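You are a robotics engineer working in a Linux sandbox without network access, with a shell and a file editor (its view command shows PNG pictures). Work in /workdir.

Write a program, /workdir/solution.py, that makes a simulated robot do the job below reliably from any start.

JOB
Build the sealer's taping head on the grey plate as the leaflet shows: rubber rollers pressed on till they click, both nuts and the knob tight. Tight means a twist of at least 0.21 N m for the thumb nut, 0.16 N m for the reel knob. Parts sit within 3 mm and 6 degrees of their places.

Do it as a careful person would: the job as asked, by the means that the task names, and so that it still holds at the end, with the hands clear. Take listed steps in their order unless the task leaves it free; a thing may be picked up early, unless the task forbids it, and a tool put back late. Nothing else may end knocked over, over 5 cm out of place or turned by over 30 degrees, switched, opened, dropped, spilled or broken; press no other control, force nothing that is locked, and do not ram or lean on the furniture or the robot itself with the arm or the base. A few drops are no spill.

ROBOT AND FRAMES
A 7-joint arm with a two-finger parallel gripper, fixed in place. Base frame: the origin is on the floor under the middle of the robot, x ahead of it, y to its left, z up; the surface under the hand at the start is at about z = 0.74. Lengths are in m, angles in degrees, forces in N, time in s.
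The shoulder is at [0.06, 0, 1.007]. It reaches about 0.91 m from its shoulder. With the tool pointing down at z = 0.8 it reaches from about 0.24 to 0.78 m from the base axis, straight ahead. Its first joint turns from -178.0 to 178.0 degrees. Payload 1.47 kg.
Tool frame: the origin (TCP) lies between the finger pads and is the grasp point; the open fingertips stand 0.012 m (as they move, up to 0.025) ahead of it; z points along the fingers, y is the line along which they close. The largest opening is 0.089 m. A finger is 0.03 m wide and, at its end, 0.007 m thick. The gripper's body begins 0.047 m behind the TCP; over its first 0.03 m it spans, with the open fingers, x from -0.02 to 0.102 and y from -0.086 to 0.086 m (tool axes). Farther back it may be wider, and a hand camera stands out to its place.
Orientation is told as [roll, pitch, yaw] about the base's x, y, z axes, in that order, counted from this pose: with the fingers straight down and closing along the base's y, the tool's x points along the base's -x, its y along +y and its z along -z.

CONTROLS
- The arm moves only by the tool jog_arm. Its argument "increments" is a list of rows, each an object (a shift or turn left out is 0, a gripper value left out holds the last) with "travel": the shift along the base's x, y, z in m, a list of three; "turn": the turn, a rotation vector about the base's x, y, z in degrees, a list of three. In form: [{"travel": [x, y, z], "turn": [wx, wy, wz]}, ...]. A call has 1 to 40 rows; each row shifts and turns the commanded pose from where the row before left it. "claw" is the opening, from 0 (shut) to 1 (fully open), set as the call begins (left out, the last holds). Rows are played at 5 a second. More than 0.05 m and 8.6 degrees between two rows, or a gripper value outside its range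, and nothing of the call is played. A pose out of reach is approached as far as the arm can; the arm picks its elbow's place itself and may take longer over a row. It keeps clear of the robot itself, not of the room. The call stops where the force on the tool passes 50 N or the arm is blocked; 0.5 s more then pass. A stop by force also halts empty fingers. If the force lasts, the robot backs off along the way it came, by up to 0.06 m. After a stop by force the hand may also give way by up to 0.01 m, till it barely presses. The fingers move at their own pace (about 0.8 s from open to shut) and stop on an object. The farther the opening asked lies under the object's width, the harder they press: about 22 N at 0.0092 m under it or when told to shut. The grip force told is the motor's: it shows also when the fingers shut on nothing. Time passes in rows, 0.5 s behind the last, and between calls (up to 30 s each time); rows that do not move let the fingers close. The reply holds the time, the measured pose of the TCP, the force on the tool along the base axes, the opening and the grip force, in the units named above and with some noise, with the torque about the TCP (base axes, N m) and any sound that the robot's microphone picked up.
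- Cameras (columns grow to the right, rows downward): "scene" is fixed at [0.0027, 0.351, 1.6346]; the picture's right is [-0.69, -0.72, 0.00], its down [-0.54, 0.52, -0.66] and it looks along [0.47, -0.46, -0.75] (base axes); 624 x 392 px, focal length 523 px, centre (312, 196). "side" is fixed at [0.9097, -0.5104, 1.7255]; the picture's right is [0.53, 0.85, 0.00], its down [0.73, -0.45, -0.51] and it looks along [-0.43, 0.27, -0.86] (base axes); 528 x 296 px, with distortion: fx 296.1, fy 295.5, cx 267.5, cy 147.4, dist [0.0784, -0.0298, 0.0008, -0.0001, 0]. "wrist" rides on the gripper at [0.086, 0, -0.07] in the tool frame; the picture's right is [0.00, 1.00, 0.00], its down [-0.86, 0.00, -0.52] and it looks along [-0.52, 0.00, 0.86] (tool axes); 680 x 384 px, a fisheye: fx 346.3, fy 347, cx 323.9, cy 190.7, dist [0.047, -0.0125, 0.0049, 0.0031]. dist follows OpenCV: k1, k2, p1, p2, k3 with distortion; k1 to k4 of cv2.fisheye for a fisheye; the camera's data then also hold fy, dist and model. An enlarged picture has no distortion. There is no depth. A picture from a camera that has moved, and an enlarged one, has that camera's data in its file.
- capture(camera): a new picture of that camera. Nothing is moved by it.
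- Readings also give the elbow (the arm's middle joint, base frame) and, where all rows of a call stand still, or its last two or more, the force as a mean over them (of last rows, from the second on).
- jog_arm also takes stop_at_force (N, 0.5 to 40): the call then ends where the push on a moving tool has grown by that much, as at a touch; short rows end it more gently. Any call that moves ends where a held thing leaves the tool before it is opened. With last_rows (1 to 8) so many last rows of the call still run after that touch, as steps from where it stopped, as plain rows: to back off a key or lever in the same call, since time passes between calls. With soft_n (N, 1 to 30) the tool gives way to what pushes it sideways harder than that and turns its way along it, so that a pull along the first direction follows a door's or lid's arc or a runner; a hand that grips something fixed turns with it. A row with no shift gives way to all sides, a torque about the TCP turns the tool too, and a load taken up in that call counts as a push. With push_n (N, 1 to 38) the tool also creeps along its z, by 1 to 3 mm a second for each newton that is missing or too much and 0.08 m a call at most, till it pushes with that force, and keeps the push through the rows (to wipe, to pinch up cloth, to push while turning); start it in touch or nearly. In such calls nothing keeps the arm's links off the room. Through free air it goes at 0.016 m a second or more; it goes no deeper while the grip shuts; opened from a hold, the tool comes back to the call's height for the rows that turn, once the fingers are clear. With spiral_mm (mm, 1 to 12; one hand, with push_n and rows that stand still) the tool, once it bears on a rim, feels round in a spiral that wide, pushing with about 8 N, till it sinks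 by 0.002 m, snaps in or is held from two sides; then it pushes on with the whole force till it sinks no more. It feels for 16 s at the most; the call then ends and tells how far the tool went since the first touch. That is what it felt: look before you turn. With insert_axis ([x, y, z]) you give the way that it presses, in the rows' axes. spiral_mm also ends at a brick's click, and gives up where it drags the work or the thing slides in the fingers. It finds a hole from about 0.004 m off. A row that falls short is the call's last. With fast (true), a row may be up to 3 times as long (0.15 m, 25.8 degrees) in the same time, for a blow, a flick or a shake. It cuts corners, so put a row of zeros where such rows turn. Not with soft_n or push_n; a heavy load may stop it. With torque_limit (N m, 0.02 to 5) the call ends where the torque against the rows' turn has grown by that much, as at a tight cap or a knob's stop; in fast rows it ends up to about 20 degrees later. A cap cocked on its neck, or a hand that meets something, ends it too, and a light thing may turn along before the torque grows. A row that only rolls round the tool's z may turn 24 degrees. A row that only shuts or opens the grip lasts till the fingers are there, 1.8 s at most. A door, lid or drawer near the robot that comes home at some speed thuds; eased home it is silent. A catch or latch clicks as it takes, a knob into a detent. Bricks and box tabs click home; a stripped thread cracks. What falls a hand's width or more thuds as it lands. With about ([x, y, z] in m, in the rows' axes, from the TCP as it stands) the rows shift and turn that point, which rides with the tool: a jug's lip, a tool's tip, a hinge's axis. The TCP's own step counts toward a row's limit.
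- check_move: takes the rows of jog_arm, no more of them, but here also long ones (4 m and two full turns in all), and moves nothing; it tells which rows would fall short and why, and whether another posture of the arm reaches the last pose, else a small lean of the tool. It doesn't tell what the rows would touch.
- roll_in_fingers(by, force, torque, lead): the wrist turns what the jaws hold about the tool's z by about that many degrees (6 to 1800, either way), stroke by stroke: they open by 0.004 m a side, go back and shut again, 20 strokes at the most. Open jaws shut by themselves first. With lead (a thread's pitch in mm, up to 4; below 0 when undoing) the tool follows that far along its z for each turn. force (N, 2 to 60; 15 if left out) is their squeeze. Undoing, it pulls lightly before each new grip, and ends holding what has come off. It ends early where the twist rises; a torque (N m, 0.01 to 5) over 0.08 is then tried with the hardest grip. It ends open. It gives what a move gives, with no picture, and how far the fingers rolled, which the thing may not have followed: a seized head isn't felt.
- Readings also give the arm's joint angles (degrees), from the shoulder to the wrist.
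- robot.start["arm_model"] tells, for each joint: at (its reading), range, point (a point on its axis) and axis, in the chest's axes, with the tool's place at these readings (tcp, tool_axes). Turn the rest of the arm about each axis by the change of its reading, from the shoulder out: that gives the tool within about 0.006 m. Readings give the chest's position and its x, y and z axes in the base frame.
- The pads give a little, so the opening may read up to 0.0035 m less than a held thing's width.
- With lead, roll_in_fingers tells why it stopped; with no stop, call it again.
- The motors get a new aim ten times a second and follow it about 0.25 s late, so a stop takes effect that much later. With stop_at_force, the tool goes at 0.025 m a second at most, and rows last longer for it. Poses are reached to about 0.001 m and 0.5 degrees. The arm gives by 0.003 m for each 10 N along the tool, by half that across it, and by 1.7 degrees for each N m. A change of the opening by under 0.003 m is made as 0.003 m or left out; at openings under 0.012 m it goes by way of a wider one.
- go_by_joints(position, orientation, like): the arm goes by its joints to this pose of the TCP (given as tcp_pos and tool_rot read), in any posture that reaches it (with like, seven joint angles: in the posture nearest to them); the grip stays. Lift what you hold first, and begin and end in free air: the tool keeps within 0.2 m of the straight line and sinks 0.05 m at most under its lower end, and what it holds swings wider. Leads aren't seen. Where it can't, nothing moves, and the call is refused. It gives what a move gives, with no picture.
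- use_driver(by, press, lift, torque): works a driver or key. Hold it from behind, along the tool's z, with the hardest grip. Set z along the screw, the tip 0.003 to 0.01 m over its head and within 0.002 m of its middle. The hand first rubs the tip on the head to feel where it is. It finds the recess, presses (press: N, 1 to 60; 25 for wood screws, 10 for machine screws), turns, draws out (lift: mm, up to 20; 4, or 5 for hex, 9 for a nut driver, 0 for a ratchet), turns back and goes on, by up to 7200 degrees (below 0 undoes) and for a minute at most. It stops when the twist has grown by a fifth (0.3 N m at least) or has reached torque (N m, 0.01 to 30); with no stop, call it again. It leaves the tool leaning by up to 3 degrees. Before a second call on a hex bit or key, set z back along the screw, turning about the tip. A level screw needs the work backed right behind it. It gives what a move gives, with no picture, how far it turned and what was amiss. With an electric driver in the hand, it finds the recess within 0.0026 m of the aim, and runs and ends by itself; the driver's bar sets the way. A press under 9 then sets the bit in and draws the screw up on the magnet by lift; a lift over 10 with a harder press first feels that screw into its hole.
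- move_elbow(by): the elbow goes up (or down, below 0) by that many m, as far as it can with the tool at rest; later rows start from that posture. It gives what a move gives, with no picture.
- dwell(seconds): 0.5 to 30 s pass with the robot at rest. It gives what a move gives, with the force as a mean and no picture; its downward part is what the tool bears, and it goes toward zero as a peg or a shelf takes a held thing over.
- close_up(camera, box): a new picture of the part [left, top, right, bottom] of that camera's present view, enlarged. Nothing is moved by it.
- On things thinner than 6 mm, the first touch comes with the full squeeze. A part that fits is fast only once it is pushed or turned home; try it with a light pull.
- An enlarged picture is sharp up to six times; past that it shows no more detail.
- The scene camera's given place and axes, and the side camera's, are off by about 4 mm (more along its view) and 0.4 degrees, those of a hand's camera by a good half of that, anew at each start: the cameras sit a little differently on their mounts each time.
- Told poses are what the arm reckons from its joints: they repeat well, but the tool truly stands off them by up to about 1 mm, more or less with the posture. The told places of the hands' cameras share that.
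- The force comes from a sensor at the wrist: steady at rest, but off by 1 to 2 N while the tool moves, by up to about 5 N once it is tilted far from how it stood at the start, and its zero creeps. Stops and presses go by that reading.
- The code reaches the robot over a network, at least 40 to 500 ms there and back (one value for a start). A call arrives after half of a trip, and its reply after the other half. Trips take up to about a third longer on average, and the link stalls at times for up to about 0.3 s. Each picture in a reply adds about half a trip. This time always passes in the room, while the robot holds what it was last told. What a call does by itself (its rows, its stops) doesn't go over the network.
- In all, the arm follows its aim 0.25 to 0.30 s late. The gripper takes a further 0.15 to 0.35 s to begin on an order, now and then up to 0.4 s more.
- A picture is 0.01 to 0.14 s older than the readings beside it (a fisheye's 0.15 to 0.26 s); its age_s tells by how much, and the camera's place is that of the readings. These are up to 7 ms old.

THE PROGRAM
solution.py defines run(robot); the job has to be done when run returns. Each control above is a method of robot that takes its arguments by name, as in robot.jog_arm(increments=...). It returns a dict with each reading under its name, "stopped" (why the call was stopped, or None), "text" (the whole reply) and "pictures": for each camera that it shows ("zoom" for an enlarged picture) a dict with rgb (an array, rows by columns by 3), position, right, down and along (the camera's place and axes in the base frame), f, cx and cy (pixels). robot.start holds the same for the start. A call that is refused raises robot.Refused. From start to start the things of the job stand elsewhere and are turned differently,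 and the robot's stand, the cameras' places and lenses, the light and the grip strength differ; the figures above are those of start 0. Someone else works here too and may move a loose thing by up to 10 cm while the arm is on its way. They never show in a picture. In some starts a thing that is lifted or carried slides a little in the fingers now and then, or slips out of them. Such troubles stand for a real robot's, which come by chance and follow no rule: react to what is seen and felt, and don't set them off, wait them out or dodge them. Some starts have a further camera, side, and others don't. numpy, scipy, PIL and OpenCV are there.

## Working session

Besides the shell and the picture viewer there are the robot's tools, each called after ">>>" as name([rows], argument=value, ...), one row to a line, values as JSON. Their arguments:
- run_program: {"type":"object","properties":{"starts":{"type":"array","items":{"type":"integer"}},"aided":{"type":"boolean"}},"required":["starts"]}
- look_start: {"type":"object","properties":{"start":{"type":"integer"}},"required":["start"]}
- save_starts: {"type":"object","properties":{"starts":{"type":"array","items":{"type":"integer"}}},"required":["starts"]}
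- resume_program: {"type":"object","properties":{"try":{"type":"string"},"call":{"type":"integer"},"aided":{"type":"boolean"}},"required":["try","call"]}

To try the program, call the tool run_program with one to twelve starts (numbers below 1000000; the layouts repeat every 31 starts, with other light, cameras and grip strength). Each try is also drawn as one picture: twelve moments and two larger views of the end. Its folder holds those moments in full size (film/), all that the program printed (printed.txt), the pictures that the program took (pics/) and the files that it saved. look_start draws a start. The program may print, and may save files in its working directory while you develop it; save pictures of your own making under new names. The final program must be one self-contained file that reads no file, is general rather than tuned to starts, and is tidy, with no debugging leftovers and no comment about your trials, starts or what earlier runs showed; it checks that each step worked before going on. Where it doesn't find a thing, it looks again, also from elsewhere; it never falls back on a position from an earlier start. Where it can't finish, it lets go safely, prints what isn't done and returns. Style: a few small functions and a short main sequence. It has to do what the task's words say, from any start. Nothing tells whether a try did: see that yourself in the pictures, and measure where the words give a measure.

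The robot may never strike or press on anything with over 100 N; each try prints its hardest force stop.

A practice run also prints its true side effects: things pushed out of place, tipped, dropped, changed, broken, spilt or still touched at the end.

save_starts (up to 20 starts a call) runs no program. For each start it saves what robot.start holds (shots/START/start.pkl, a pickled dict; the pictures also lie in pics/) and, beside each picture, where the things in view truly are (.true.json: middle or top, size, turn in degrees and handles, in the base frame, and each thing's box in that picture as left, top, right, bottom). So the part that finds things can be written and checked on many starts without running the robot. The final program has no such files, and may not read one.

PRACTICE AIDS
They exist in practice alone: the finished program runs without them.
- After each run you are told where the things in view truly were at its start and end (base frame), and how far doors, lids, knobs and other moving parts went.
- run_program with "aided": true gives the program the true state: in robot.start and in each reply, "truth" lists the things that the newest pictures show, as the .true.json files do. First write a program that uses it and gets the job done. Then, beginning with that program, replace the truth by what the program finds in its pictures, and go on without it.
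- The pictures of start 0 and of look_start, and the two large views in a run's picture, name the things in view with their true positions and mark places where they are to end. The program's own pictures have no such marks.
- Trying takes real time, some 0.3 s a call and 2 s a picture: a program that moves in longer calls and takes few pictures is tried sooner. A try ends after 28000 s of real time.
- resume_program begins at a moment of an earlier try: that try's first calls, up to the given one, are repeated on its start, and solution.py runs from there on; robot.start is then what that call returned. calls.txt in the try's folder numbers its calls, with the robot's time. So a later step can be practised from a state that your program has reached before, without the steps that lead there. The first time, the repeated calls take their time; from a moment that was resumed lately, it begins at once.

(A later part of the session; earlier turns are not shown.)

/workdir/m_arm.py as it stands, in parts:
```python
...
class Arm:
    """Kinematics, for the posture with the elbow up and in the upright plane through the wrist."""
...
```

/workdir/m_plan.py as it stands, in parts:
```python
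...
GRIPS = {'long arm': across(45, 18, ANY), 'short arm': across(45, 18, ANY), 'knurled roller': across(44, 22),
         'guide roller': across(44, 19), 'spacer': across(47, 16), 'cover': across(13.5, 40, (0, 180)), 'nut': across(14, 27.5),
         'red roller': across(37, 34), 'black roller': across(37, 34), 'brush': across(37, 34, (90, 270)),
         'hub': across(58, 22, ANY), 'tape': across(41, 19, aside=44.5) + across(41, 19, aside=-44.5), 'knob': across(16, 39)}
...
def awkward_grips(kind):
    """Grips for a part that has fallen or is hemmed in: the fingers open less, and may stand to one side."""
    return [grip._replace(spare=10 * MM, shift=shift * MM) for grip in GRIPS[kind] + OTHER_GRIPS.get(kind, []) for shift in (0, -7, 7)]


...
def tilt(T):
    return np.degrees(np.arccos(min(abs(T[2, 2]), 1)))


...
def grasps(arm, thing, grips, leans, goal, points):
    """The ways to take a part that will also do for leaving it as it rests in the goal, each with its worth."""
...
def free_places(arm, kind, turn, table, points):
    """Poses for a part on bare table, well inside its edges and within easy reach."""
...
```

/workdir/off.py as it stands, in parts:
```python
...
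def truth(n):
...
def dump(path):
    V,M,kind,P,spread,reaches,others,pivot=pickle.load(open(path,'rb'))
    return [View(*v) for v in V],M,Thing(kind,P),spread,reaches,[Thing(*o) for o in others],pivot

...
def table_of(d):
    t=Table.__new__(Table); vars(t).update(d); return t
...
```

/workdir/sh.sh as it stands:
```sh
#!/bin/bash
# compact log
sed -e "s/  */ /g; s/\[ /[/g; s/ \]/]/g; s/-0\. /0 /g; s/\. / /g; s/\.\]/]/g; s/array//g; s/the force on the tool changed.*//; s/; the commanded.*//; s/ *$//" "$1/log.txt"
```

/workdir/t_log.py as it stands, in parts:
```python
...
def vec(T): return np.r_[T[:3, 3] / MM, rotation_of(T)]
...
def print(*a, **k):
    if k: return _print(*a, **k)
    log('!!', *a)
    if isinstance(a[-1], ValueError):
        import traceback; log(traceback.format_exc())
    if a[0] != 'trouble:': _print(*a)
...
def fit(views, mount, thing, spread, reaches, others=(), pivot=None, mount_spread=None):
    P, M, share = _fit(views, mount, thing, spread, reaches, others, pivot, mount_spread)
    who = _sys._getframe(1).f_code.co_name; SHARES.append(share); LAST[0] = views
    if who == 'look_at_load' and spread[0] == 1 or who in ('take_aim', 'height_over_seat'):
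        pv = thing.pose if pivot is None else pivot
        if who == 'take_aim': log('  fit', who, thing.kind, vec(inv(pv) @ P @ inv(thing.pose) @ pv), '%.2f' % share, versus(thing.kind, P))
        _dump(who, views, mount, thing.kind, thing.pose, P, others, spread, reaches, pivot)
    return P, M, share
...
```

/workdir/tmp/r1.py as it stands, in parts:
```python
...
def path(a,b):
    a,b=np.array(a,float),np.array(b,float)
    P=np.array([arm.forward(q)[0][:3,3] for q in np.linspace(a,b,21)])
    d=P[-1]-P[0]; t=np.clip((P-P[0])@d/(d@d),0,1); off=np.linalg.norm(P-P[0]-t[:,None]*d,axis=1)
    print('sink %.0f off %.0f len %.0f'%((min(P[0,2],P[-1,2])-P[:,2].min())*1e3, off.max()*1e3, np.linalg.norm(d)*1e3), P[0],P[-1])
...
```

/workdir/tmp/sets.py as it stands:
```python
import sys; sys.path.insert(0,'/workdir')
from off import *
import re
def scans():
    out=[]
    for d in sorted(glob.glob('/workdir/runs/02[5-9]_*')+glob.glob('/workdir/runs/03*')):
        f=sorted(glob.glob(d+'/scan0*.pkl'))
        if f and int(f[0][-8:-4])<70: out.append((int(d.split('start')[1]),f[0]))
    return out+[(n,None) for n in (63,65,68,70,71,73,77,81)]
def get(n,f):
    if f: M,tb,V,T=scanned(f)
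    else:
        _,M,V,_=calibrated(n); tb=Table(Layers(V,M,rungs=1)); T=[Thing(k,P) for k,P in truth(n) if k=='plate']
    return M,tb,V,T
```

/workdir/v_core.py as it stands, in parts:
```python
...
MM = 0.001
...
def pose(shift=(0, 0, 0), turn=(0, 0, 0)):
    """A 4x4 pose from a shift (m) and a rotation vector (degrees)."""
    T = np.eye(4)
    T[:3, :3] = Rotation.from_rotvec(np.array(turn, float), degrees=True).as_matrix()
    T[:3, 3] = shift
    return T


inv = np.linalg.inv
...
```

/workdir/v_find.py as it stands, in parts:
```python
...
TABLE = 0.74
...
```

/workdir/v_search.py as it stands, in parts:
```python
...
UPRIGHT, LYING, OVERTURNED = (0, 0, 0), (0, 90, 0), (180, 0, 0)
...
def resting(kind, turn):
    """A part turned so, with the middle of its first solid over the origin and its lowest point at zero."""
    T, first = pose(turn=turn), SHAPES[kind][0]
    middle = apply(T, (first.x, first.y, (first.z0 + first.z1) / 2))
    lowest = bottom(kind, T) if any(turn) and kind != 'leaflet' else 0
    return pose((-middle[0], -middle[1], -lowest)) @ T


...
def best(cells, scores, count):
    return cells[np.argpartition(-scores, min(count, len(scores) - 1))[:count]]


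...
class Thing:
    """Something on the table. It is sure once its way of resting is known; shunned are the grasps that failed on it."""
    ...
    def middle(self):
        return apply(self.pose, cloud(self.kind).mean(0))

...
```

View /workdir/tmp/o.jpg

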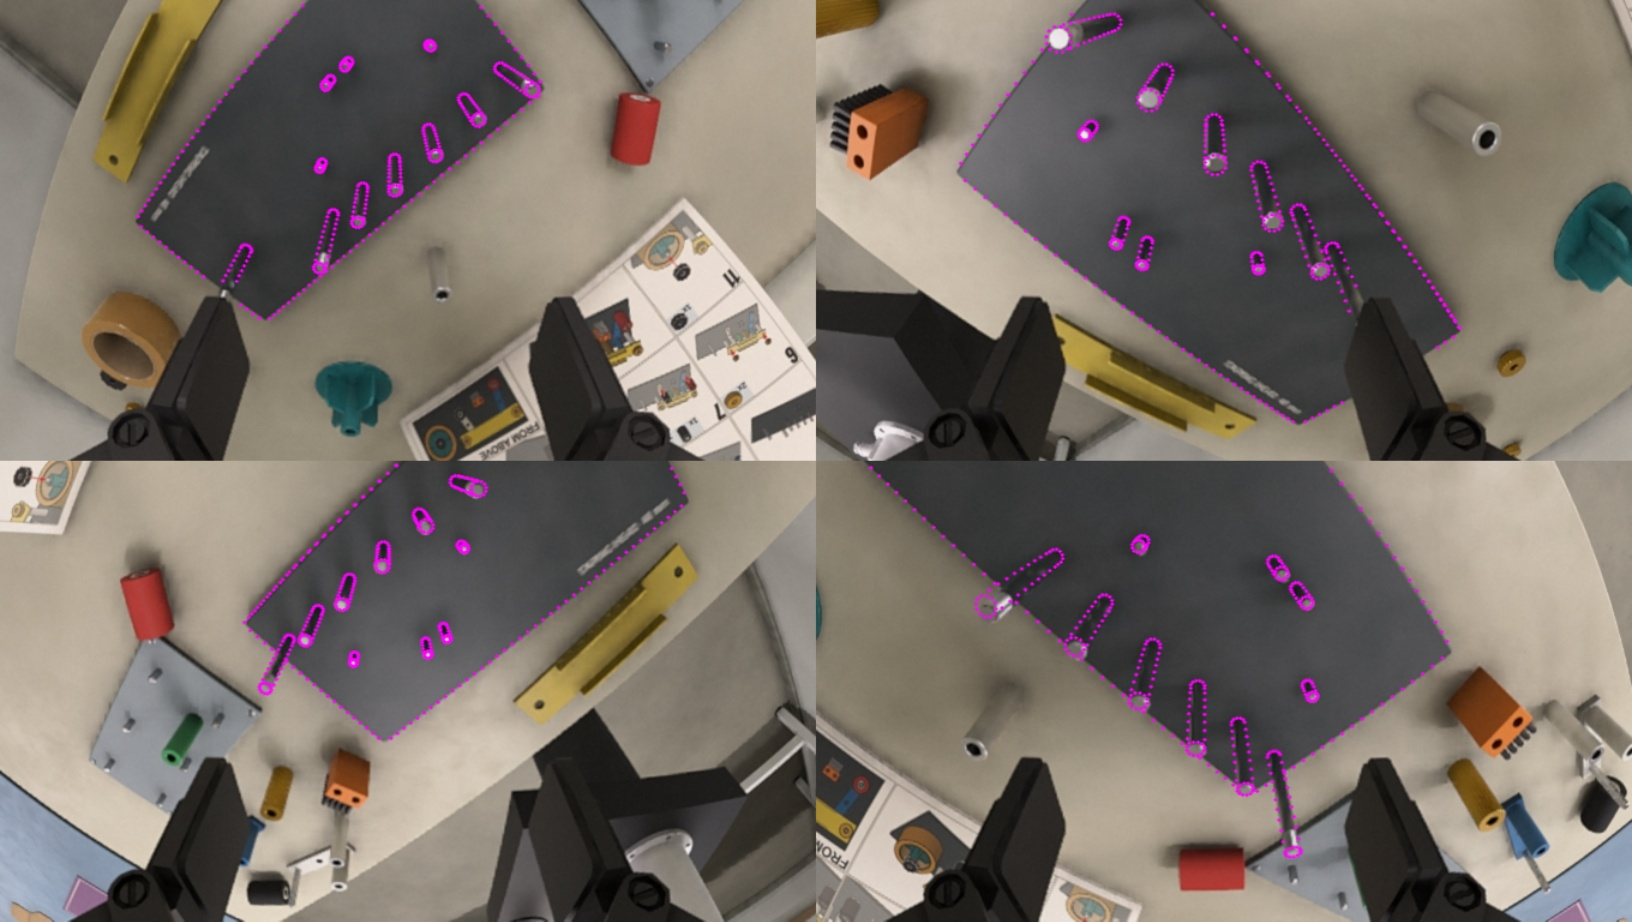

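```bash
cd /workdir/tmp; cat > c5.py <<'EOF'
from sets import *
from multiprocessing import Pool
def load(n): return pickle.load(open(f'/workdir/shots/{n%31}/start.pkl','rb'))
def work(f):
    V,M,t,*_=dump(f); n=int(f.split('start')[1].split('/')[0]); out=f[14:26]
    T=[P for k,P in truth(n) if k=='plate'][0]
    P,_,s=fit(V,M,t,(5,5,.3,.05,.05,2),(4,2.5,1.5,1,1,.7),mount_spread=(.01,)*6); M0=M
    for reaches in ((1,.7),(2.5,1.5,1,1,.7),(2.5,2,1.5,1.5,1,1,.7),(4,3,2.5,2,1.5,1.5,1,1,.7)):
        P,M,s=fit(V,M,Thing('plate',P),(5,5,.3,.05,.05,2),reaches,mount_spread=(3,3,4,.3,.3,.3))
        out+=f'\n   {s:.2f} dM {vec(inv(M0)@M).round(1)} P {((P-T)[:3,3]/MM).round(1)} tilt {tilt(P):.2f}'
    return out
fs=sorted(glob.glob('/workdir/runs/02[89]*/f00*_calibrate_plate.pkl'))
print('\n'.join(Pool(2).map(work,fs)))
EOF
OMP_NUM_THREADS=1 python3 c5.py
```

```text
028_start164
   0.51 dM [ 0.3 -0.1  0.1 -0.  -0.1  0.1] P [ 0.9 -0.3  0.2] tilt 0.26
   0.52 dM [ 0.4  0.3 -0.2  0.1 -0.1  0.3] P [ 0.6 -0.4  0.1] tilt 0.19
   0.51 dM [ 0.5  0.5 -0.2  0.1 -0.2  0.5] P [ 0.5 -0.4  0.1] tilt 0.14
   0.51 dM [ 0.7  0.7 -0.3  0.2 -0.3  0.6] P [ 0.3 -0.4  0.1] tilt 0.09
028_start187
   0.54 dM [-0.3 -0.4 -0.4 -0.1  0.1 -0. ] P [-1.5 -1.5 -0. ] tilt 0.28
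   0.55 dM [-0.5 -0.5 -0.5 -0.1  0.1 -0.1] P [-1.4 -1.4 -0. ] tilt 0.37
   0.55 dM [-0.7 -0.6 -0.5 -0.1  0.2 -0.1] P [-1.3 -1.4 -0. ] tilt 0.40
   0.55 dM [-0.8 -0.6 -0.5 -0.1  0.2 -0.2] P [-1.2 -1.3 -0. ] tilt 0.40
028_start194
   0.59 dM [ 0.1  0.   0.   0.  -0.   0.1] P [-0.4  0.1  0.1] tilt 0.15
   0.59 dM [ 0.2 -0.   0.   0.  -0.1  0.1] P [-0.5  0.   0. ] tilt 0.12
   0.58 dM [ 0.3 -0.   0.   0.  -0.1  0.2] P [-0.5 -0.   0. ] tilt 0.11
   0.58 dM [ 0.4 -0.   0.1  0.  -0.1  0.3] P [-0.6 -0.1 -0. ] tilt 0.11
028_start197
   0.54 dM [-0.   0.1  0.   0.  -0.   0. ] P [0.9 0.2 0.1] tilt 0.25
   0.54 dM [-0.   0.2  0.   0.  -0.   0. ] P [0.9 0.2 0.1] tilt 0.24
   0.54 dM [-0.   0.2  0.   0.  -0.   0.1] P [0.9 0.2 0.1] tilt 0.24
   0.54 dM [ 0.   0.2  0.   0.  -0.   0.1] P [0.8 0.2 0.1] tilt 0.24
028_start200
   0.45 dM [-0.2 -0.1  0.  -0.   0.1 -0.1] P [ 1.4  1.3 -0.1] tilt 0.25
   0.45 dM [-0.3 -0.2  0.1 -0.   0.1 -0.1] P [ 1.5  1.3 -0.1] tilt 0.27
   0.45 dM [-0.4 -0.3  0.1 -0.   0.1 -0.2] P [ 1.6  1.4 -0.1] tilt 0.29
   0.45 dM [-0.5 -0.4  0.2 -0.1  0.2 -0.2] P [ 1.7  1.4 -0. ] tilt 0.31
028_start201
   0.45 dM [ 0.   0.  -0.   0.  -0.   0.1] P [-0.6 -0.2  0.1] tilt 0.13
   0.45 dM [ 0.1  0.  -0.1  0.  -0.1  0.1] P [-0.5 -0.1  0.1] tilt 0.14
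   0.45 dM [ 0.2  0.  -0.1  0.  -0.1  0.2] P [-0.4 -0.1  0.1] tilt 0.14
   0.45 dM [ 0.3  0.1 -0.1  0.  -0.1  0.2] P [-0.4 -0.1  0.1] tilt 0.14
028_start202
   0.48 dM [-0.1  0.   0.   0.   0.  -0.1] P [-0.8 -0.5 -0.1] tilt 0.02
   0.48 dM [-0.3  0.   0.   0.   0.1 -0.2] P [-0.7 -0.4 -0.1] tilt 0.02
   0.48 dM [-0.4 -0.   0.   0.   0.1 -0.2] P [-0.6 -0.4 -0.1] tilt 0.03
   0.48 dM [-0.6 -0.   0.   0.   0.2 -0.3] P [-0.5 -0.3 -0.1] tilt 0.03
028_start205
   0.48 dM [ 0.3 -0.  -0.  -0.  -0.1  0.1] P [0.5 0.4 0. ] tilt 0.10
   0.48 dM [ 0.6 -0.  -0.  -0.  -0.2  0.3] P [0.6 0.5 0.1] tilt 0.09
   0.48 dM [ 0.9 -0.  -0.  -0.  -0.3  0.4] P [0.7 0.6 0.1] tilt 0.09
   0.48 dM [ 1.1 -0.  -0.1 -0.  -0.4  0.6] P [0.9 0.7 0.1] tilt 0.08
029_start142
   0.55 dM [ 0.2  0.  -0.   0.  -0.1  0.1] P [ 0.4 -0.3  0.1] tilt 0.15
   0.55 dM [ 0.3  0.1 -0.   0.  -0.1  0.1] P [ 0.3 -0.4  0.1] tilt 0.15
   0.56 dM [ 0.4  0.1 -0.1  0.  -0.1  0.2] P [ 0.2 -0.4  0.1] tilt 0.15
   0.55 dM [ 0.5  0.1 -0.1  0.  -0.2  0.2] P [ 0.2 -0.4  0.1] tilt 0.15
029_start187
   0.43 dM [ 0.2 -0.2 -0.3 -0.1 -0.   0. ] P [-1.1 -1.8  0.1] tilt 0.25
   0.50 dM [-0.2 -1.  -0.8 -0.3 -0.   0.1] P [-1.5 -1.6  0.1] tilt 0.24
   0.51 dM [-0.3 -1.3 -0.8 -0.3 -0.   0.1] P [-1.5 -1.6  0. ] tilt 0.35
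   0.51 dM [-0.3 -1.3 -0.8 -0.3 -0.   0.1] P [-1.5 -1.5  0. ] tilt 0.39
029_start200
   0.44 dM [ 0.  0. -0.  0. -0.  0.] P [1.1 1.2 0. ] tilt 0.28
   0.44 dM [ 0.  0. -0.  0. -0.  0.] P [1.1 1.2 0. ] tilt 0.28
   0.44 dM [ 0.  0. -0.  0. -0.  0.] P [1.1 1.2 0. ] tilt 0.28
   0.44 dM [ 0.  0. -0.  0. -0.  0.] P [1.1 1.2 0.1] tilt 0.28
```

```bash
cd /workdir/tmp; cat > p1.py <<'EOF'
from sets import *
def load(n): return pickle.load(open(f'/workdir/shots/{n%31}/start.pkl','rb'))
def state(path):
    M,told,tb,things,k=pickle.load(open(path,'rb')); n=int(path.split('start')[1].split('/')[0]); T=[]
    for kind,P,fitted in things: T.append(Thing(kind,P)); T[-1].fitted=fitted
    return Arm(load(n)),table_of(tb),T
if __name__=='__main__':
    arm,tb,T=state('/workdir/runs/029_start187/state0046.pkl'); t=[o for o in T if o.kind=='hub'][0]
    pts=np.vstack([o.points for o in T if o is not t]+[arm.column,tb.wall])
    print([(o.kind,o.middle.round(2)) for o in T if o.kind in('leaflet','hub')], np.hypot(*(t.middle-arm.shoulder)[:2]))
    G=free_places(arm,'hub',UPRIGHT,tb,pts); print(len(G),{tuple(g[:2,3].round(2)) for g in G})
    W=sorted(grasps(arm,t,GRIPS['hub'],range(-180,180,5),G[0] if G else pose(),pts),key=lambda p:-p[0]); print(len(W),[(round(v),round(tilt(w.tool))) for v,w in W[:10]])
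EOF
python3 p1.py
```

```text
[('leaflet', array([0.74, 0.53, 0.87])), ('hub', array([0.76, 0.3 , 0.76]))] 0.7615044017864521
0 set()
45 [(55, 15), (55, 15), (55, 15), (54, 20), (54, 20), (52, 25), (52, 25), (51, 15), (51, 15), (50, 30)]
```

```bash
cd /workdir/tmp; cat > p2.py <<'EOF'
from p1 import *
from multiprocessing import Pool
arm,tb,T=state('/workdir/runs/028_start201/state0046.pkl')
def work(a):
    kind,turn,yaw=a; out=[]
    for r in np.arange(.80,1.04,.02):
        t=Thing(kind,pose((.06+r,0,TABLE),(0,0,yaw))@resting(kind,turn)); best=0
        for grips,every in((GRIPS[kind],5),(awkward_grips(kind),15)):
            W=list(grasps(arm,t,grips,range(-180,180,every),resting(kind,UPRIGHT),arm.column))
            if W: best=max(W,key=lambda p:p[0]); break
        if not best: break
        out=[r,best[0],tilt(best[1].tool)]
    return f'{kind} {turn} {yaw}: {np.round(out,2)}'
if __name__=='__main__':
    print(load(15)['arm_model']['range'],arm.low,arm.high,arm.at,arm.points)
    print('\n'.join(Pool(2).map(work,[('tape',UPRIGHT,0),('nut',UPRIGHT,0),('knob',UPRIGHT,0),('hub',UPRIGHT,0),('long arm',UPRIGHT,0),('spacer',UPRIGHT,0),('cover',UPRIGHT,0),('cover',UPRIGHT,90),('red roller',LYING,0),('red roller',LYING,90),('brush',UPRIGHT,0),('brush',UPRIGHT,45)],1)))
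    import collections; R=collections.defaultdict(list)
    for n in range(20):
        for k,P in truth(n): R[k].append(np.hypot(P[0,3]-.06,P[1,3]))
    for k,v in R.items(): print(k,np.sort(v)[-6:].round(2))
EOF
OMP_NUM_THREADS=1 python3 p2.py; cd ..; for d in runs/02[5-9]*; do ./sh.sh $d | grep "conf.* 0\.[01][0-9] multi.*TRUE" | head -2 | sed "s/^/${d:14} /" | cut -c1-110; done
```

```text
[[-175.0, 175.0], [-116.0, 118.0], [-175.0, 175.0], [-3.0, 181.0], [-175.0, 175.0], [-95.0, 178.0], [-175.0, 175.0]] [-160. -101. -175.   30. -120.  -70. -168.] [160. 103. 175. 176. 120. 163. 168.] [  66.94  -41.01  -37.92  124.01  -23.78   90.43 -143.69] [[ 0.06  0.    1.01]
 [ 0.06  0.    1.01]
 [-0.02 -0.18  1.23]
 [ 0.03 -0.16  1.26]
 [ 0.32  0.02  1.33]
 [ 0.32  0.02  1.33]
 [ 0.38  0.06  1.23]]
tape (0, 0, 0) 0: [ 0.88 45.87 45.  ]
nut (0, 0, 0) 0: [ 0.88 42.81 50.  ]
knob (0, 0, 0) 0: [ 0.88 44.59 50.  ]
hub (0, 0, 0) 0: [ 0.88 41.82 60.  ]
long arm (0, 0, 0) 0: [ 0.88 46.32 45.  ]
spacer (0, 0, 0) 0: [ 0.88 46.32 45.  ]
cover (0, 0, 0) 0: [ 0.88 41.91 50.  ]
cover (0, 0, 0) 90: []
red roller (0, 90, 0) 0: [ 0.9  29.45 60.  ]
red roller (0, 90, 0) 90: [ 0.82  9.2  41.41]
brush (0, 0, 0) 0: [ 0.88 46.32 45.  ]
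brush (0, 0, 0) 45: [ 0.84 37.77 60.  ]
plate [0.52 0.55 0.55 0.58 0.59 0.59]
long arm [0.62 0.64 0.68 0.69 0.73 0.8 ]
short arm [0.48 0.51 0.54 0.59 0.63 0.64]
knurled roller [0.58 0.59 0.62 0.64 0.64 0.7 ]
guide roller [0.6  0.61 0.61 0.61 0.61 0.63]
spacer [0.65 0.67 0.67 0.69 0.71 0.74]
brush [0.57 0.58 0.64 0.66 0.67 0.74]
cover [0.4  0.4  0.4  0.41 0.43 0.7 ]
hub [0.69 0.69 0.71 0.74 0.76 0.76]
tape [0.82 0.84 0.86 0.87 0.87 0.88]
roller [0.68 0.68 0.69 0.71 0.76 0.78]
nut [0.79 0.81 0.82 0.83 0.85 0.87]
knob [0.69 0.74 0.75 0.78 0.78 0.83]
156 2135 conf nut [0 0 0] [0 0 0] 0.18 multi 0.41 flip 0.16 TRUE [5.8 0.9 -0.3] tilt 180/0
156 2156 conf nut [0 0 0] [0 0 -0] 0.19 multi 0.30 flip 0.16 TRUE [6.7 1.4 -0.3] tilt 180/0
163  358 conf spacer [0 0 0] [0 0 0] 0.19 multi 0.35 TRUE [525.3 9.7 0] tilt 90/89
169  292 conf spacer [0 0 0] [0 0 0] 0.19 multi 0.37 TRUE [461.2 -92 0.8] tilt 90/90
171  318 conf nut [0 0 0] [0 0 -0] 0.00 multi 0.07 flip 0.01 TRUE [-40.3 89.5 -0.3] tilt 0/0
171  472 conf nut [0 0 0] [0 0 0] 0.08 multi 0.20 TRUE [-76.5 35.5 56.1] tilt 0/84
172  878 conf knob [0 0 0] [0 0 -0] 0.08 multi 0.18 flip 0.18 TRUE [-220.6 -359.7 -11.1] tilt 90/77
172  938 conf knob [0 0 0] [0 0 0] 0.00 multi 0.20 flip 0.03 TRUE [-230.1 -172.4 -11.5] tilt 90/90
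174  224 conf cover [0 0 0] [0 0 0] 0.04 multi 0.38 TRUE [-65.3 41 -0.1] tilt 0/0
174  287 conf nut [0 0 0] [0 0 0] 0.12 multi 0.24 flip 0.21 TRUE [-28.9 7.5 -72.9] tilt 180/10
164 1023 conf knob [0 0 0] [0 0 -0] 0.08 multi 0.17 flip 0.08 TRUE [-20.4 5.6 0.2] tilt 0/0
164 1121 conf knob [0 0 0] [0 0 -0] 0.10 multi 0.15 TRUE [212 -219.5 -14] tilt 153/90
187  227 conf spacer [0 0 0] [0 0 0] 0.02 multi 0.03 TRUE [3.5 35.4 -21] tilt 90/0
187  272 conf spacer [0 0 0] [0 0 0] 0.04 multi 0.13 TRUE [24 0 -21] tilt 90/0
194  230 conf spacer [0 0 0] [0 0 0] 0.15 multi 0.35 TRUE [386.4 105.1 12.1] tilt 0/0
194 1269 conf red roller [0 0 0] [0 0 0] 0.05 multi 0.16 TRUE [74.7 44.2 0.1] tilt 90/90
201  516 conf tape [0 0 0] [0 0 0] 0.05 multi 0.13 TRUE [58 55.4 -0] tilt 0/1
205  646 conf nut [0 0 0] [0 0 0] 0.04 multi 0.11 TRUE [159.6 -80 63.2] tilt 0/90
205  984 conf nut [0 0 0] [0 0 0] 0.00 multi 0.00 TRUE [-260.1 138.5 76.5] tilt 0/52
200  75 conf knob [0 0 0] [0 0 0] 0.00 multi 0.15 flip 0.10 TRUE [36.1 37.2 4.2] tilt 35/0
```

```bash
cd /workdir; ls; cat build.sh; wc -l v_*.py m_*.py t_*.py; cat tmp/ed.py
```

```text
base.py
br.sh
build.sh
dims.py
geo.py
m_act.py
m_arm.py
m_bench.py
m_plan.py
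off.py
old1
old2
old3
pics
runs
sh.sh
shots
solution.py
start0
t_aid.py
t_common.py
t_drop.py
t_e1.py
t_e2.py
t_e3.py
t_e4.py
t_e5.py
t_e6.py
t_e7.py
t_e8.py
t_e9.py
t_log.py
t_skip.py
t_survey.py
tmp
tools.py
v_core.py
v_find.py
v_fit.py
v_parts.py
v_search.py
#!/bin/bash
cd /workdir; cat v_core.py v_parts.py v_fit.py v_find.py v_search.py m_arm.py m_plan.py m_bench.py m_act.py "$@" > solution.py; python3 -c "import ast;ast.parse(open('solution.py').read())"
    135 v_core.py
     86 v_find.py
    139 v_fit.py
     51 v_parts.py
    219 v_search.py
    286 m_act.py
    143 m_arm.py
    185 m_bench.py
    196 m_plan.py
     18 t_aid.py
      8 t_common.py
     18 t_drop.py
     77 t_e1.py
     20 t_e2.py
      6 t_e3.py
     76 t_e4.py
     15 t_e5.py
     21 t_e6.py
     23 t_e7.py
     57 t_e8.py
     30 t_e9.py
    134 t_log.py
      6 t_skip.py
      7 t_survey.py
   1956 total
def sub(path, old, new):
    s=open(path).read(); assert s.count(old)==1,(path,old,s.count(old)); open(path,'w').write(s.replace(old,new))
def cut(path, start, end, new):
    s=open(path).read(); i=s.index(start); j=s.index(end,i) if end else len(s); open(path,'w').write(s[:i]+new+s[j:])
```

```bash
cd /workdir; cat m_act.py
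```

```text
# ---------------------------------------------------------------- handling the parts

TORQUES = {'nut': 0.32, 'knob': 0.25}
PITCH = 1.25
NUDGES = [(0, 0), (-1, 0), (0, 0), (1, 0), (-0.5, 1), (-0.5, -1), (-2, 0), (1, 1), (1, -1), (-1.5, 1.5), (-1.5, -1.5), (2, 0), (0, 2), (0, -2)]
PARTLY = 0.33  # the share of its edges that a picture must bear out of a thing that is half covered


def confirm(bench, thing, reaches):
    """Look closely at a resting part and correct its pose; returns the correction."""
    def fitted(guess, reaches=(7, 4, 2.5, 1.5)):
        return settle(guess, [view], bench.hand.mount, bench.others(thing), reaches)

    kind, view = thing.kind, bench.hand.look_closely(thing.outline)
    share, found = fitted(thing, reaches)
    if share < 0.65:
        borne, nearby = top(map(fitted, round_about(kind, thing.pose, 11 * MM)))
        share, found = (borne, nearby) if borne > max(share + 0.15, 0.55) else (share, found)
    if kind in TORQUES and tilt(thing.pose) < 45:
        borne, overturned = fitted(Thing(kind, found.pose @ pose((0, 0, SHAPES[kind][0].z1), OVERTURNED)))
        share, found = (borne, overturned) if borne > share + 0.1 else (share, found)
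    if share < enough(kind):
        bench.lose(thing)
        raise Trouble(f'the {kind} is not where it was')
    change, as_planned = found.pose @ inv(thing.pose), found.is_like(thing)
    thing.pose = found.pose
    if not as_planned:
        raise Trouble(f'the {kind} has shifted')
    return change


def take(bench, thing, way):
    """Take hold of a part, looking at it on the way down and again before the fingers close."""
    hand, (grip, place, tool, _) = bench.hand, way
    thing.sure, thing.shunned = False, thing.shunned + [tool]
    hand.grip(grip.width + grip.spare)
    bench.travel(raised(tool, 0.08))
    for reaches in ((6, 4, 2.5, 1.5), (3, 2, 1.5)):
        change = confirm(bench, thing, reaches)
        place, tool = change @ place, change @ tool
        hand.reach(raised(tool, hand.aim[2, 3] - tool[2, 3]), stop_at_force=6)
        hand.reach(tool, stop_at_force=6)
    hand.grip(0)
    if abs(hand.opening - grip.width + MM) > 4 * MM:
        raise Trouble(f'the fingers did not close on the {thing.kind}')
    bench.load, bench.grip, bench.held = thing, grip, inv(hand.pose) @ place
    bench.held[1, 3] -= (bench.held @ grip.frame)[1, 3]
    thing.sure, thing.shunned = True, thing.shunned[:-1]


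def look_at_load(bench, target):
    """Measure how the part sits in the fingers, where it may have slid; returns the view, which also shows the target."""
    hand, thing = bench.hand, bench.load
    thing.pose, pads = hand.pose @ bench.held, hand.pose @ pose((0, 0, finger_reach(hand.opening) - PAD))
    view = hand.look_closely(np.vstack([thing.outline, target]))
    place, _, share = fit([view], hand.mount, thing, (1, 0.5, 0.15, 0.3, 0.4, 0.4), (3, 2, 1.2, 0.8), pivot=pads)
    share += 0.1
    for down, turn in ((0, 0), (6, 0), (3, 9), (3, -9), (12, 0), (6, 20), (6, -20)):
        guess = Thing(thing.kind, pads @ pose((0, 0, down * MM), (0, turn, 0)) @ inv(pads) @ thing.pose)
        slid, _, borne = fit([view], hand.mount, guess, (3, 0.5, 4, 0.5, 6, 1), (7, 4, 2.5, 1.5, 1, 0.8), pivot=pads)
        if borne > share:
            place, share = slid, borne
    thing.pose, bench.held = place, inv(hand.pose) @ place
    return view


def let_go(bench):
    if bench.load:
        bench.load.pose = bench.hand.pose @ bench.held
    opening = bench.grip.width if bench.load else bench.hand.opening
    bench.load = None
    bench.hand.grip(opening + TO_LET_GO)


def set_down(bench, goal):
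    """Stand or lay the held part on the table."""
    hand, thing = bench.hand, bench.load
    bench.travel(raised(goal @ inv(bench.held), 0.04))
    look_at_load(bench, goal[:3, 3])
    tool = goal @ inv(bench.held)
    hand.reach(raised(tool, 0.02), stop_at_force=6)
    hand.move(raised(tool, -0.005), stride=0.003, stop_at_force=4)
    if hand.pose[2, 3] > tool[2, 3] + 8 * MM:
        raise Trouble('something is in the way on the table')
    let_go(bench)
    thing.pose = goal
    bench.rise()


def take_aim(bench, step, seat):
    """From just over the pin, measure the part and its base; returns whether the base was seen there."""
    hand, base = bench.hand, bench.get(step.base)
    hover = raised(base.pose @ seat @ inv(bench.held), step.tip + 0.018)
    if np.hypot(*(hover - hand.aim)[:2, 3]) < 0.02:
        hand.reach(hover)
    else:
        bench.travel(hover)
    view = look_at_load(bench, raised(base.pose @ seat, step.tip - 0.015)[:3, 3])
    spread = (1, 1, 0.03, 0.01, 0.01, 0.1 if step.base == 'plate' else 1)
    place, _, share = fit([view], hand.mount, base, spread, (3, 2, 1, 0.7), bench.others(base))
    if share > PARTLY:
        bench.follow(base, place)
    return share > PARTLY


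def holds_fast(hand):
    """Try the held part with a light pull."""
    return bool(hand.move(raised(hand.aim, 5 * MM), stride=MM, stop_at_force=4))


def thread_takes(hand):
    """Give a nut its first part of a turn; returns whether it then holds."""
    turn = min(150, hand.arm.high[6] - hand.joints[6])
    hand.move(hand.aim @ pose((0, 0, PITCH * MM * turn / 360), (0, 0, turn)), torque_limit=0.1)
    return holds_fast(hand)


def put_on(bench, step, goal):
    """Bring the held part down over its pin till it sits or its thread has taken, a little aside after each miss; returns its seat."""
    hand, base = bench.hand, bench.get(step.base)
    seat, threaded = inv(base.pose) @ goal, step.kind in TORQUES
    short = step.tip - 3 * MM if threaded else 2.5 * MM if step.base == 'plate' else 0.02
    if not take_aim(bench, step, seat):
        bench.find_plate_again()
        take_aim(bench, step, seat)
    for _ in range(7):
        nudge = np.multiply(NUDGES[bench.misses % len(NUDGES)], 0.9 if threaded else 1.5)
        tool, hand.sounds = nudged(base.pose @ seat @ inv(bench.held), (*nudge, 0)), ''
        if threaded and (tilt(tool) > 3 or abs(bench.held[0, 3]) > 3 * MM):
            raise Trouble(f'the {step.kind} sits askew in the fingers')
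        bench.misses += 1
        hand.reach(raised(tool, step.tip + 3 * MM))
        hand.move(raised(tool, -4 * MM), stride=0.005, stop_at_force=8 if threaded else 10)
        if hand.pose[2, 3] - tool[2, 3] < short and (not threaded or thread_takes(hand)):
            bench.misses = 0
            return base.pose @ seat
        hand.reach(raised(hand.aim, tool[2, 3] + step.tip + 0.018 - hand.aim[2, 3]))
        take_aim(bench, step, seat)
    raise Trouble(f'the {step.kind} does not go on')


def tighten(hand, kind):
    """Roll a nut down its thread; returns whether it came tight."""
    for _ in range(8):
        stopped = hand.do('roll_in_fingers', by=1800, force=20, torque=TORQUES[kind], lead=PITCH)
        if stopped:
            felt = re.search(r'(\d+\.\d+) N m', stopped)
            return float(felt[1]) > 0.8 * TORQUES[kind] if felt else 'torque asked for' in stopped
    return False


def press_home(hand, goal):
    """Press a rubber roller down with the fingertips, astride its pin; returns whether it clicked."""
    spin, opening = np.degrees(np.arctan2(-hand.aim[0, 1], hand.aim[1, 1])), 0.014
    tool = pose(goal[:3, 3] + (0, 0, 0.05 + finger_reach(opening)), (0, 0, spin)) @ DOWN
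    for _ in range(2):
        if 'snap' not in hand.sounds:
            hand.reach(raised(hand.aim, tool[2, 3] + 0.025 - hand.aim[2, 3]))
            hand.grip(opening)
            hand.reach(raised(tool, 0.025))
            hand.move(raised(tool, -0.018), stride=0.002, stop_at_force=36)
    return 'snap' in hand.sounds


def height_over_seat(bench, thing, goal):
    """Look at a part that was let go; returns how far it stands proud, or None if it is not on its pin."""
    bench.hand.reach(raised(bench.hand.aim, 0.05))
    thing.pose = goal
    view = bench.hand.look_closely(thing.outline)
    fits = [fit([view], bench.hand.mount, Thing(thing.kind, raised(goal, height)), (0.5, 0.5, 3, 0.3, 0.3, 1), (4, 3, 2, 1.5),
                bench.others(thing)) for height in (0, 8 * MM)]
    place, _, share = max(fits, key=lambda result: result[2])
    return place[2, 3] - goal[2, 3] if share > PARTLY else None


def fix_in_place(bench, step, thing, goal):
    """Put the held part on, fasten it and check it; returns whether it is fitted."""
    hand, again = bench.hand, np.linalg.norm(thing.pose[:3, 3] - goal[:3, 3]) < 0.016
    if not (again and holds_fast(hand)):
        goal = put_on(bench, step, goal)
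    firm = step.kind in TORQUES and tighten(hand, step.kind)
    let_go(bench)
    firm = firm or step.base != 'plate' and press_home(hand, goal)
    height = height_over_seat(bench, thing, goal)
    if height is None and not firm:
        bench.lose(thing)
        raise Trouble(f'the {step.kind} is not on its pin')
    thing.fitted = (firm or step.kind not in TORQUES) and (again or (height or 0) < 3.5 * MM)
    if not thing.fitted:
        thing.pose = raised(goal, height)
    return thing.fitted


def is_there(bench, thing):
    """Make sure of a part before it is taken; one that isn't seen, or has foiled many grasps, is looked for anew."""
    if len(thing.shunned) > 3 or not (thing.sure or bench.examine(thing)):
        bench.lose(thing)
    return thing in bench.things


def make_ready(bench, thing, seats):
    """Move a part to where it can be taken upright, or else a loose neighbour out of its way."""
    near = cKDTree(thing.points)
    distance = {other: near.query(other.points)[0].min() for other in bench.things if other.kind in GRIPS and not other.fitted}
    for part in sorted(distance, key=distance.get):
        if distance[part] < 0.05 and is_there(bench, part):
            way = plan_regrasp(bench.arm, part, bench.table, bench.obstacles(part), seats * (part is thing))
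            if way:
                take(bench, part, way)
                return set_down(bench, way.goal)
    bench.lose(thing)
    raise Trouble(f'there is no room to take the {thing.kind}')


def fit_part(bench, step):
    """One try at a step; returns whether the part is fitted."""
    thing, base = bench.spare(step.kind), bench.get(step.base)
    if not (thing and is_there(bench, thing)):
        return False
    seats = [base.pose @ step.seat @ pose(turn=(0, 0, yaw)) for yaw in step.yaws]
    way = plan(bench.arm, thing, GRIPS[thing.kind], [0], seats, bench.obstacles(thing))
    if not way:
        make_ready(bench, thing, seats)
        return False
    take(bench, thing, way)
    return fix_in_place(bench, step, thing, way.goal)


def lower(bench):
    """Bring the held part straight down till it touches."""
    drop = bench.carried(bench.hand.aim)[:, 2].min() - TABLE
    bench.hand.move(raised(bench.hand.aim, -drop), stop_at_force=4)


def recover(bench):
    """After a trouble: put down what is still held, or look for what has fallen."""
    hand, thing = bench.hand, bench.load
    if thing and hand.reading['grip_force'] > 3 and hand.opening > bench.grip.width / 2:
        points = bench.obstacles(thing)
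        for turn in ways_to_rest(thing.kind):
            goals = free_places(bench.arm, thing.kind, turn, bench.table, points)
            value, goal = best_goal(bench.arm, thing.kind, bench.grip, bench.held, goals, points)
            if value > 0:
                return set_down(bench, goal)
        lower(bench)
    let_go(bench)
    if thing:
        bench.lose(thing)
    bench.rise()


def give_up(bench):
    """Leave what is still held straight below, and draw the hand up."""
    with suppress(Trouble):
        if bench.load:
            lower(bench)
        let_go(bench)
        bench.rise()


def keep_trying(bench, action, tries):
    """Whether an action came off, with the bench put in order after each trouble."""
    troubled = False
    for _ in range(tries):
        try:
            if troubled:
                recover(bench)
            troubled = False
            if action() in (None, True):
                return True
        except (Trouble, ValueError) as why:
            print('trouble:', why)
            troubled = True
    return False


def run(robot):
    bench, left = Bench(robot), list(STEPS)
    if keep_trying(bench, bench.survey, 3):
        while left and keep_trying(bench, lambda: fit_part(bench, left[0]), 20):
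            left.pop(0)
    if not keep_trying(bench, lambda: recover(bench), 3):
        give_up(bench)
    print('not done: ' + ', '.join(step.kind for step in left) if left else 'the taping head is built')
```

```bash
cd /workdir; cat m_bench.py
```

```text
# ---------------------------------------------------------------- the bench as it has been seen

BEARINGS = np.arange(-72, 97, 12)
STOCK = [kind for kind in TONES for _ in range({'plate': 0, 'nut': 2, 'spacer': 2}.get(kind, 1))]


class Bench:
    """The things on the table, the one in the fingers, and the ways between them."""

    def __init__(self, robot):
        self.hand = Hand(robot)
        self.arm, self.things, self.doubted, self.first_views, self.misses = self.hand.arm, [], [], [], 0
        self.load = self.held = self.grip = self.table = None
        self.rounds = cycle((0.53, 0.48, 0.56, 0.43, 0.6))

    def others(self, thing):
        return [other for other in self.things if other is not thing]

    def obstacles(self, thing):
        fixed = [self.arm.column] + ([self.table.wall] if self.table else [])
        return np.vstack([other.points for other in self.others(thing)] + fixed)

    def get(self, kind):
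        return next(thing for thing in self.things if thing.kind == kind)

    def over(self, bearing, radius, height):
        """The tool upright at this place, with its camera on the far side."""
        return pose((*self.arm.shoulder[:2], height), (0, 0, bearing)) @ pose((radius, 0, 0), (0, 0, 180)) @ DOWN

    def carried(self, tool):
        """Points of the fingertips and of what they hold."""
        points = apply(self.held, some(cloud(self.load.kind), 300)) if self.load else np.zeros((0, 3))
        return apply(tool, np.vstack([points, (0, 0, 0.025)]))

    def aloft(self, tool):
        lowest = min(undersides(tool, self.hand.opening).min(), self.carried(tool)[:, 2].min())
        return raised(tool, max(CARRY - lowest, 0))

    def is_clear(self, route, points):
        """Whether the hand and its load pass everything on a route through these postures."""
        opening, tree = self.hand.opening, cKDTree(points)
        for start, end in zip(route, route[1:]):
            for joints in np.linspace(start, end, 20)[1:-1]:
                tool = self.arm.forward(joints)[0]
                room = min(gap(tool, opening, points), tree.query(self.carried(tool))[0].min(), forearm_gap(self.arm, joints, points))
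                if room < 0.015 or self.aloft(tool)[2, 3] > tool[2, 3] + 0.02:
                    return False
        return True

    def rise(self):
        if self.aloft(self.hand.aim)[2, 3] > self.hand.aim[2, 3] + 3 * MM:
            self.hand.reach(self.aloft(self.hand.aim))

    def travel(self, goal):
        """Go up, over everything, and down to the goal."""
        self.rise()
        top, points = self.aloft(goal), self.obstacles(self.load)
        leave, enter = (self.over(self.arm.bearing(T[:3, 3]), 0.45, TABLE + 0.25) for T in (self.hand.pose, goal))
        for stops in ([top], [leave, top], [enter, top], [leave, enter, top]):
            postures = [self.arm.solve(stop) for stop in stops]
            if any(joints is None for joints in postures):
                raise Trouble('the place is out of reach')
            if self.is_clear([self.hand.joints, *postures], points[points[:, 2] > TABLE + 0.05]):
                break
        for stop, joints in zip(stops, postures):
            self.hand.fly(stop, joints)
        self.hand.reach(goal)

    def scan(self, bearings, radius=0.53):
        """Views from high up at these bearings, as far as the table goes and there is room."""
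        views, points = [], self.obstacles(self.load)
        for bearing in sorted(bearings, reverse=bool(self.arm.bearing(self.hand.pose[:3, 3]) > np.mean(bearings))):
            tool = self.over(bearing, radius, TABLE + 0.32) @ pose(turn=(20, 0, 0)) @ pose(turn=(0, 0, -90))
            if not self.table or self.table.margin(tool[:3, 3]) > -0.17 and gap(tool, WIDEST, points) > 0.025:
                self.travel(tool)
                views.append(self.hand.look())
        return views

    def around(self, point):
        """The bearings from which a thing is in view that lies up to a hand's length from this point."""
        width = np.degrees(0.15 / np.hypot(*(point - self.arm.shoulder)[:2])) + 12
        return BEARINGS[abs(BEARINGS - np.clip(self.arm.bearing(point), BEARINGS[0], BEARINGS[-1])) < width]

    def layers(self, views):
        return Layers(views, self.hand.mount, self.table.white)

    def calibrate(self, plate):
        """Look at the plate with the hand turned four ways, to learn how the camera sits on it."""
        spot, views = apply(plate.pose, (-0.06, 0.02, 0)), []
        radius = min(np.hypot(*(spot - self.arm.shoulder)[:2]), 0.58)
        for twist, height in ((-135, 0.23), (-45, 0.135), (45, 0.23), (135, 0.135)):
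            self.travel(self.over(self.arm.bearing(spot), radius, TABLE + height) @ pose(turn=(0, 0, twist)))
            views.append(self.hand.look())
        fits = [fit(views, nudged(self.hand.told_mount, (0, 0, z)), Thing('plate', nudged(plate.pose, (x, y, 0))),
                    (5, 5, 0.3, 0.05, 0.05, 2), (6, 4, 2.5, 1.5, 1, 1, 0.7), mount_spread=(3, 3, 4, 0.3, 0.3, 0.3))
                for x, y, z in product((-6, 0, 6), (-9, -4.5, 0, 4.5, 9), (-5, 0, 5))]
        plate.pose, mount, share = max(fits, key=lambda result: result[2])
        if share < 0.28:
            raise Trouble('the plate is not where it was seen')
        self.hand.mount = mount

    def note(self, layers, kind):
        """Take down the likeliest place of a thing, if it is likely at all."""
        self.things += [thing for score, thing in locate(layers, self.table, kind, self.things)[:1] if score > 1.05]

    def survey(self):
        """Find the table, then the plate, and then everything else."""
        self.things, views = [], self.scan(BEARINGS[BEARINGS > -15], next(self.rounds))
        self.table = Table(Layers(views, self.hand.mount, rungs=1))
        self.first_views = views + self.scan(BEARINGS[BEARINGS <= -15])
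        self.note(self.layers(self.first_views), 'plate')
        if not self.things:
            raise Trouble('the plate is not to be seen')
        self.calibrate(self.get('plate'))
        layers = self.layers(self.first_views)
        for kind in STOCK:
            self.note(layers, kind)

    def follow(self, base, place):
        """Move a base to a newly measured pose, and with the plate everything that is fitted on it."""
        change = place @ inv(base.pose)
        for thing in self.things:
            if thing is base or thing.fitted and base.kind == 'plate':
                thing.pose = change @ thing.pose

    def find_plate_again(self):
        plate = self.get('plate')
        for _, found in locate(self.layers(self.scan(self.around(plate.middle))), self.table, 'plate', [])[:1]:
            self.follow(plate, found.pose @ pose(turn=(0, 0, 180 * (found.pose[:3, 0] @ plate.pose[:3, 0] < 0))))

    def from_two_sides(self, thing):
        """Enlarged pictures of a thing from its left and its right, from as near as there is room."""
        views, points, bearing = [], self.obstacles(thing), self.arm.bearing(thing.middle)
        radius = np.clip(np.hypot(*(thing.middle - self.arm.shoulder)[:2]), 0.35, 0.64)
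        for twist in (90, -90):
            tools = [self.over(bearing, min(radius, far), TABLE + height) @ pose(turn=(0, 0, twist))
                     for far, height in ((0.64, 0.15), (0.54, 0.2), (0.45, 0.28))]
            self.travel(next((tool for tool in tools if gap(tool, WIDEST, points) > 0.02), tools[-1]))
            views.append(self.hand.look_closely(thing.outline))
        return views

    def examine(self, thing):
        """Measure a part from two sides, however it lies; returns whether it is there."""
        def rested(guess):
            share, found = settle(guess, views, mount, others, (7, 4, 3, 2), loose=4)
            rest = Thing(thing.kind, at_rest(found, others))
            hovering = min(abs(bottom(thing.kind, found.pose) - floor_under(found, others)), 5 * MM)
            return share - 0.03 * hovering / MM, rest

        views, mount, others = self.from_two_sides(thing), self.hand.mount, self.others(thing)
        turns = [pose()] + mistaken_for(thing.kind)
        share, found = top(rested(guess) for turn in turns for guess in round_about(thing.kind, thing.pose @ turn, 8 * MM))
        thing.sure = share * min(in_sight(found, views, mount, others) + 0.25, 1) > 0.8 * enough(thing.kind)
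        if thing.sure:
            thing.pose = settle(found, views, mount, others, (3, 2))[1].pose
        return thing.sure

    def search(self, kind, bearings, least):
        """Scan for a part, and examine the likeliest places: rather those that look new and have not failed before."""
        def hope(score, thing):
            unchanged = looks_the_same(thing, self.hand.mount, views, self.first_views)
            return score - 0.4 * unchanged - 0.35 * sum(map(thing.is_like, self.doubted))

        views = self.scan(bearings, next(self.rounds))
        hopes = {thing: hope(score, thing) for score, thing in locate(self.layers(views), self.table, kind, self.things)}
        for thing in sorted((thing for thing in hopes if hopes[thing] > least), key=hopes.get, reverse=True)[:3]:
            if self.examine(thing):
                self.things.append(thing)
                break
            self.doubted.append(thing)

    def lose(self, thing):
        """A part is not where it was: look for it nearby."""
        self.things.remove(thing)
        self.doubted.append(thing)
        self.search(thing.kind, self.around(thing.middle), least=1.05)

    def spare(self, kind):
        """The nearest loose part of this kind; if none is known, the whole table is searched."""
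        loose = [thing for thing in self.things if thing.kind == kind and not thing.fitted]
        if not loose:
            self.search(kind, BEARINGS - 6, least=0)
        return min(loose, key=lambda thing: np.linalg.norm(thing.middle - self.hand.pose[:3, 3]), default=None)
```

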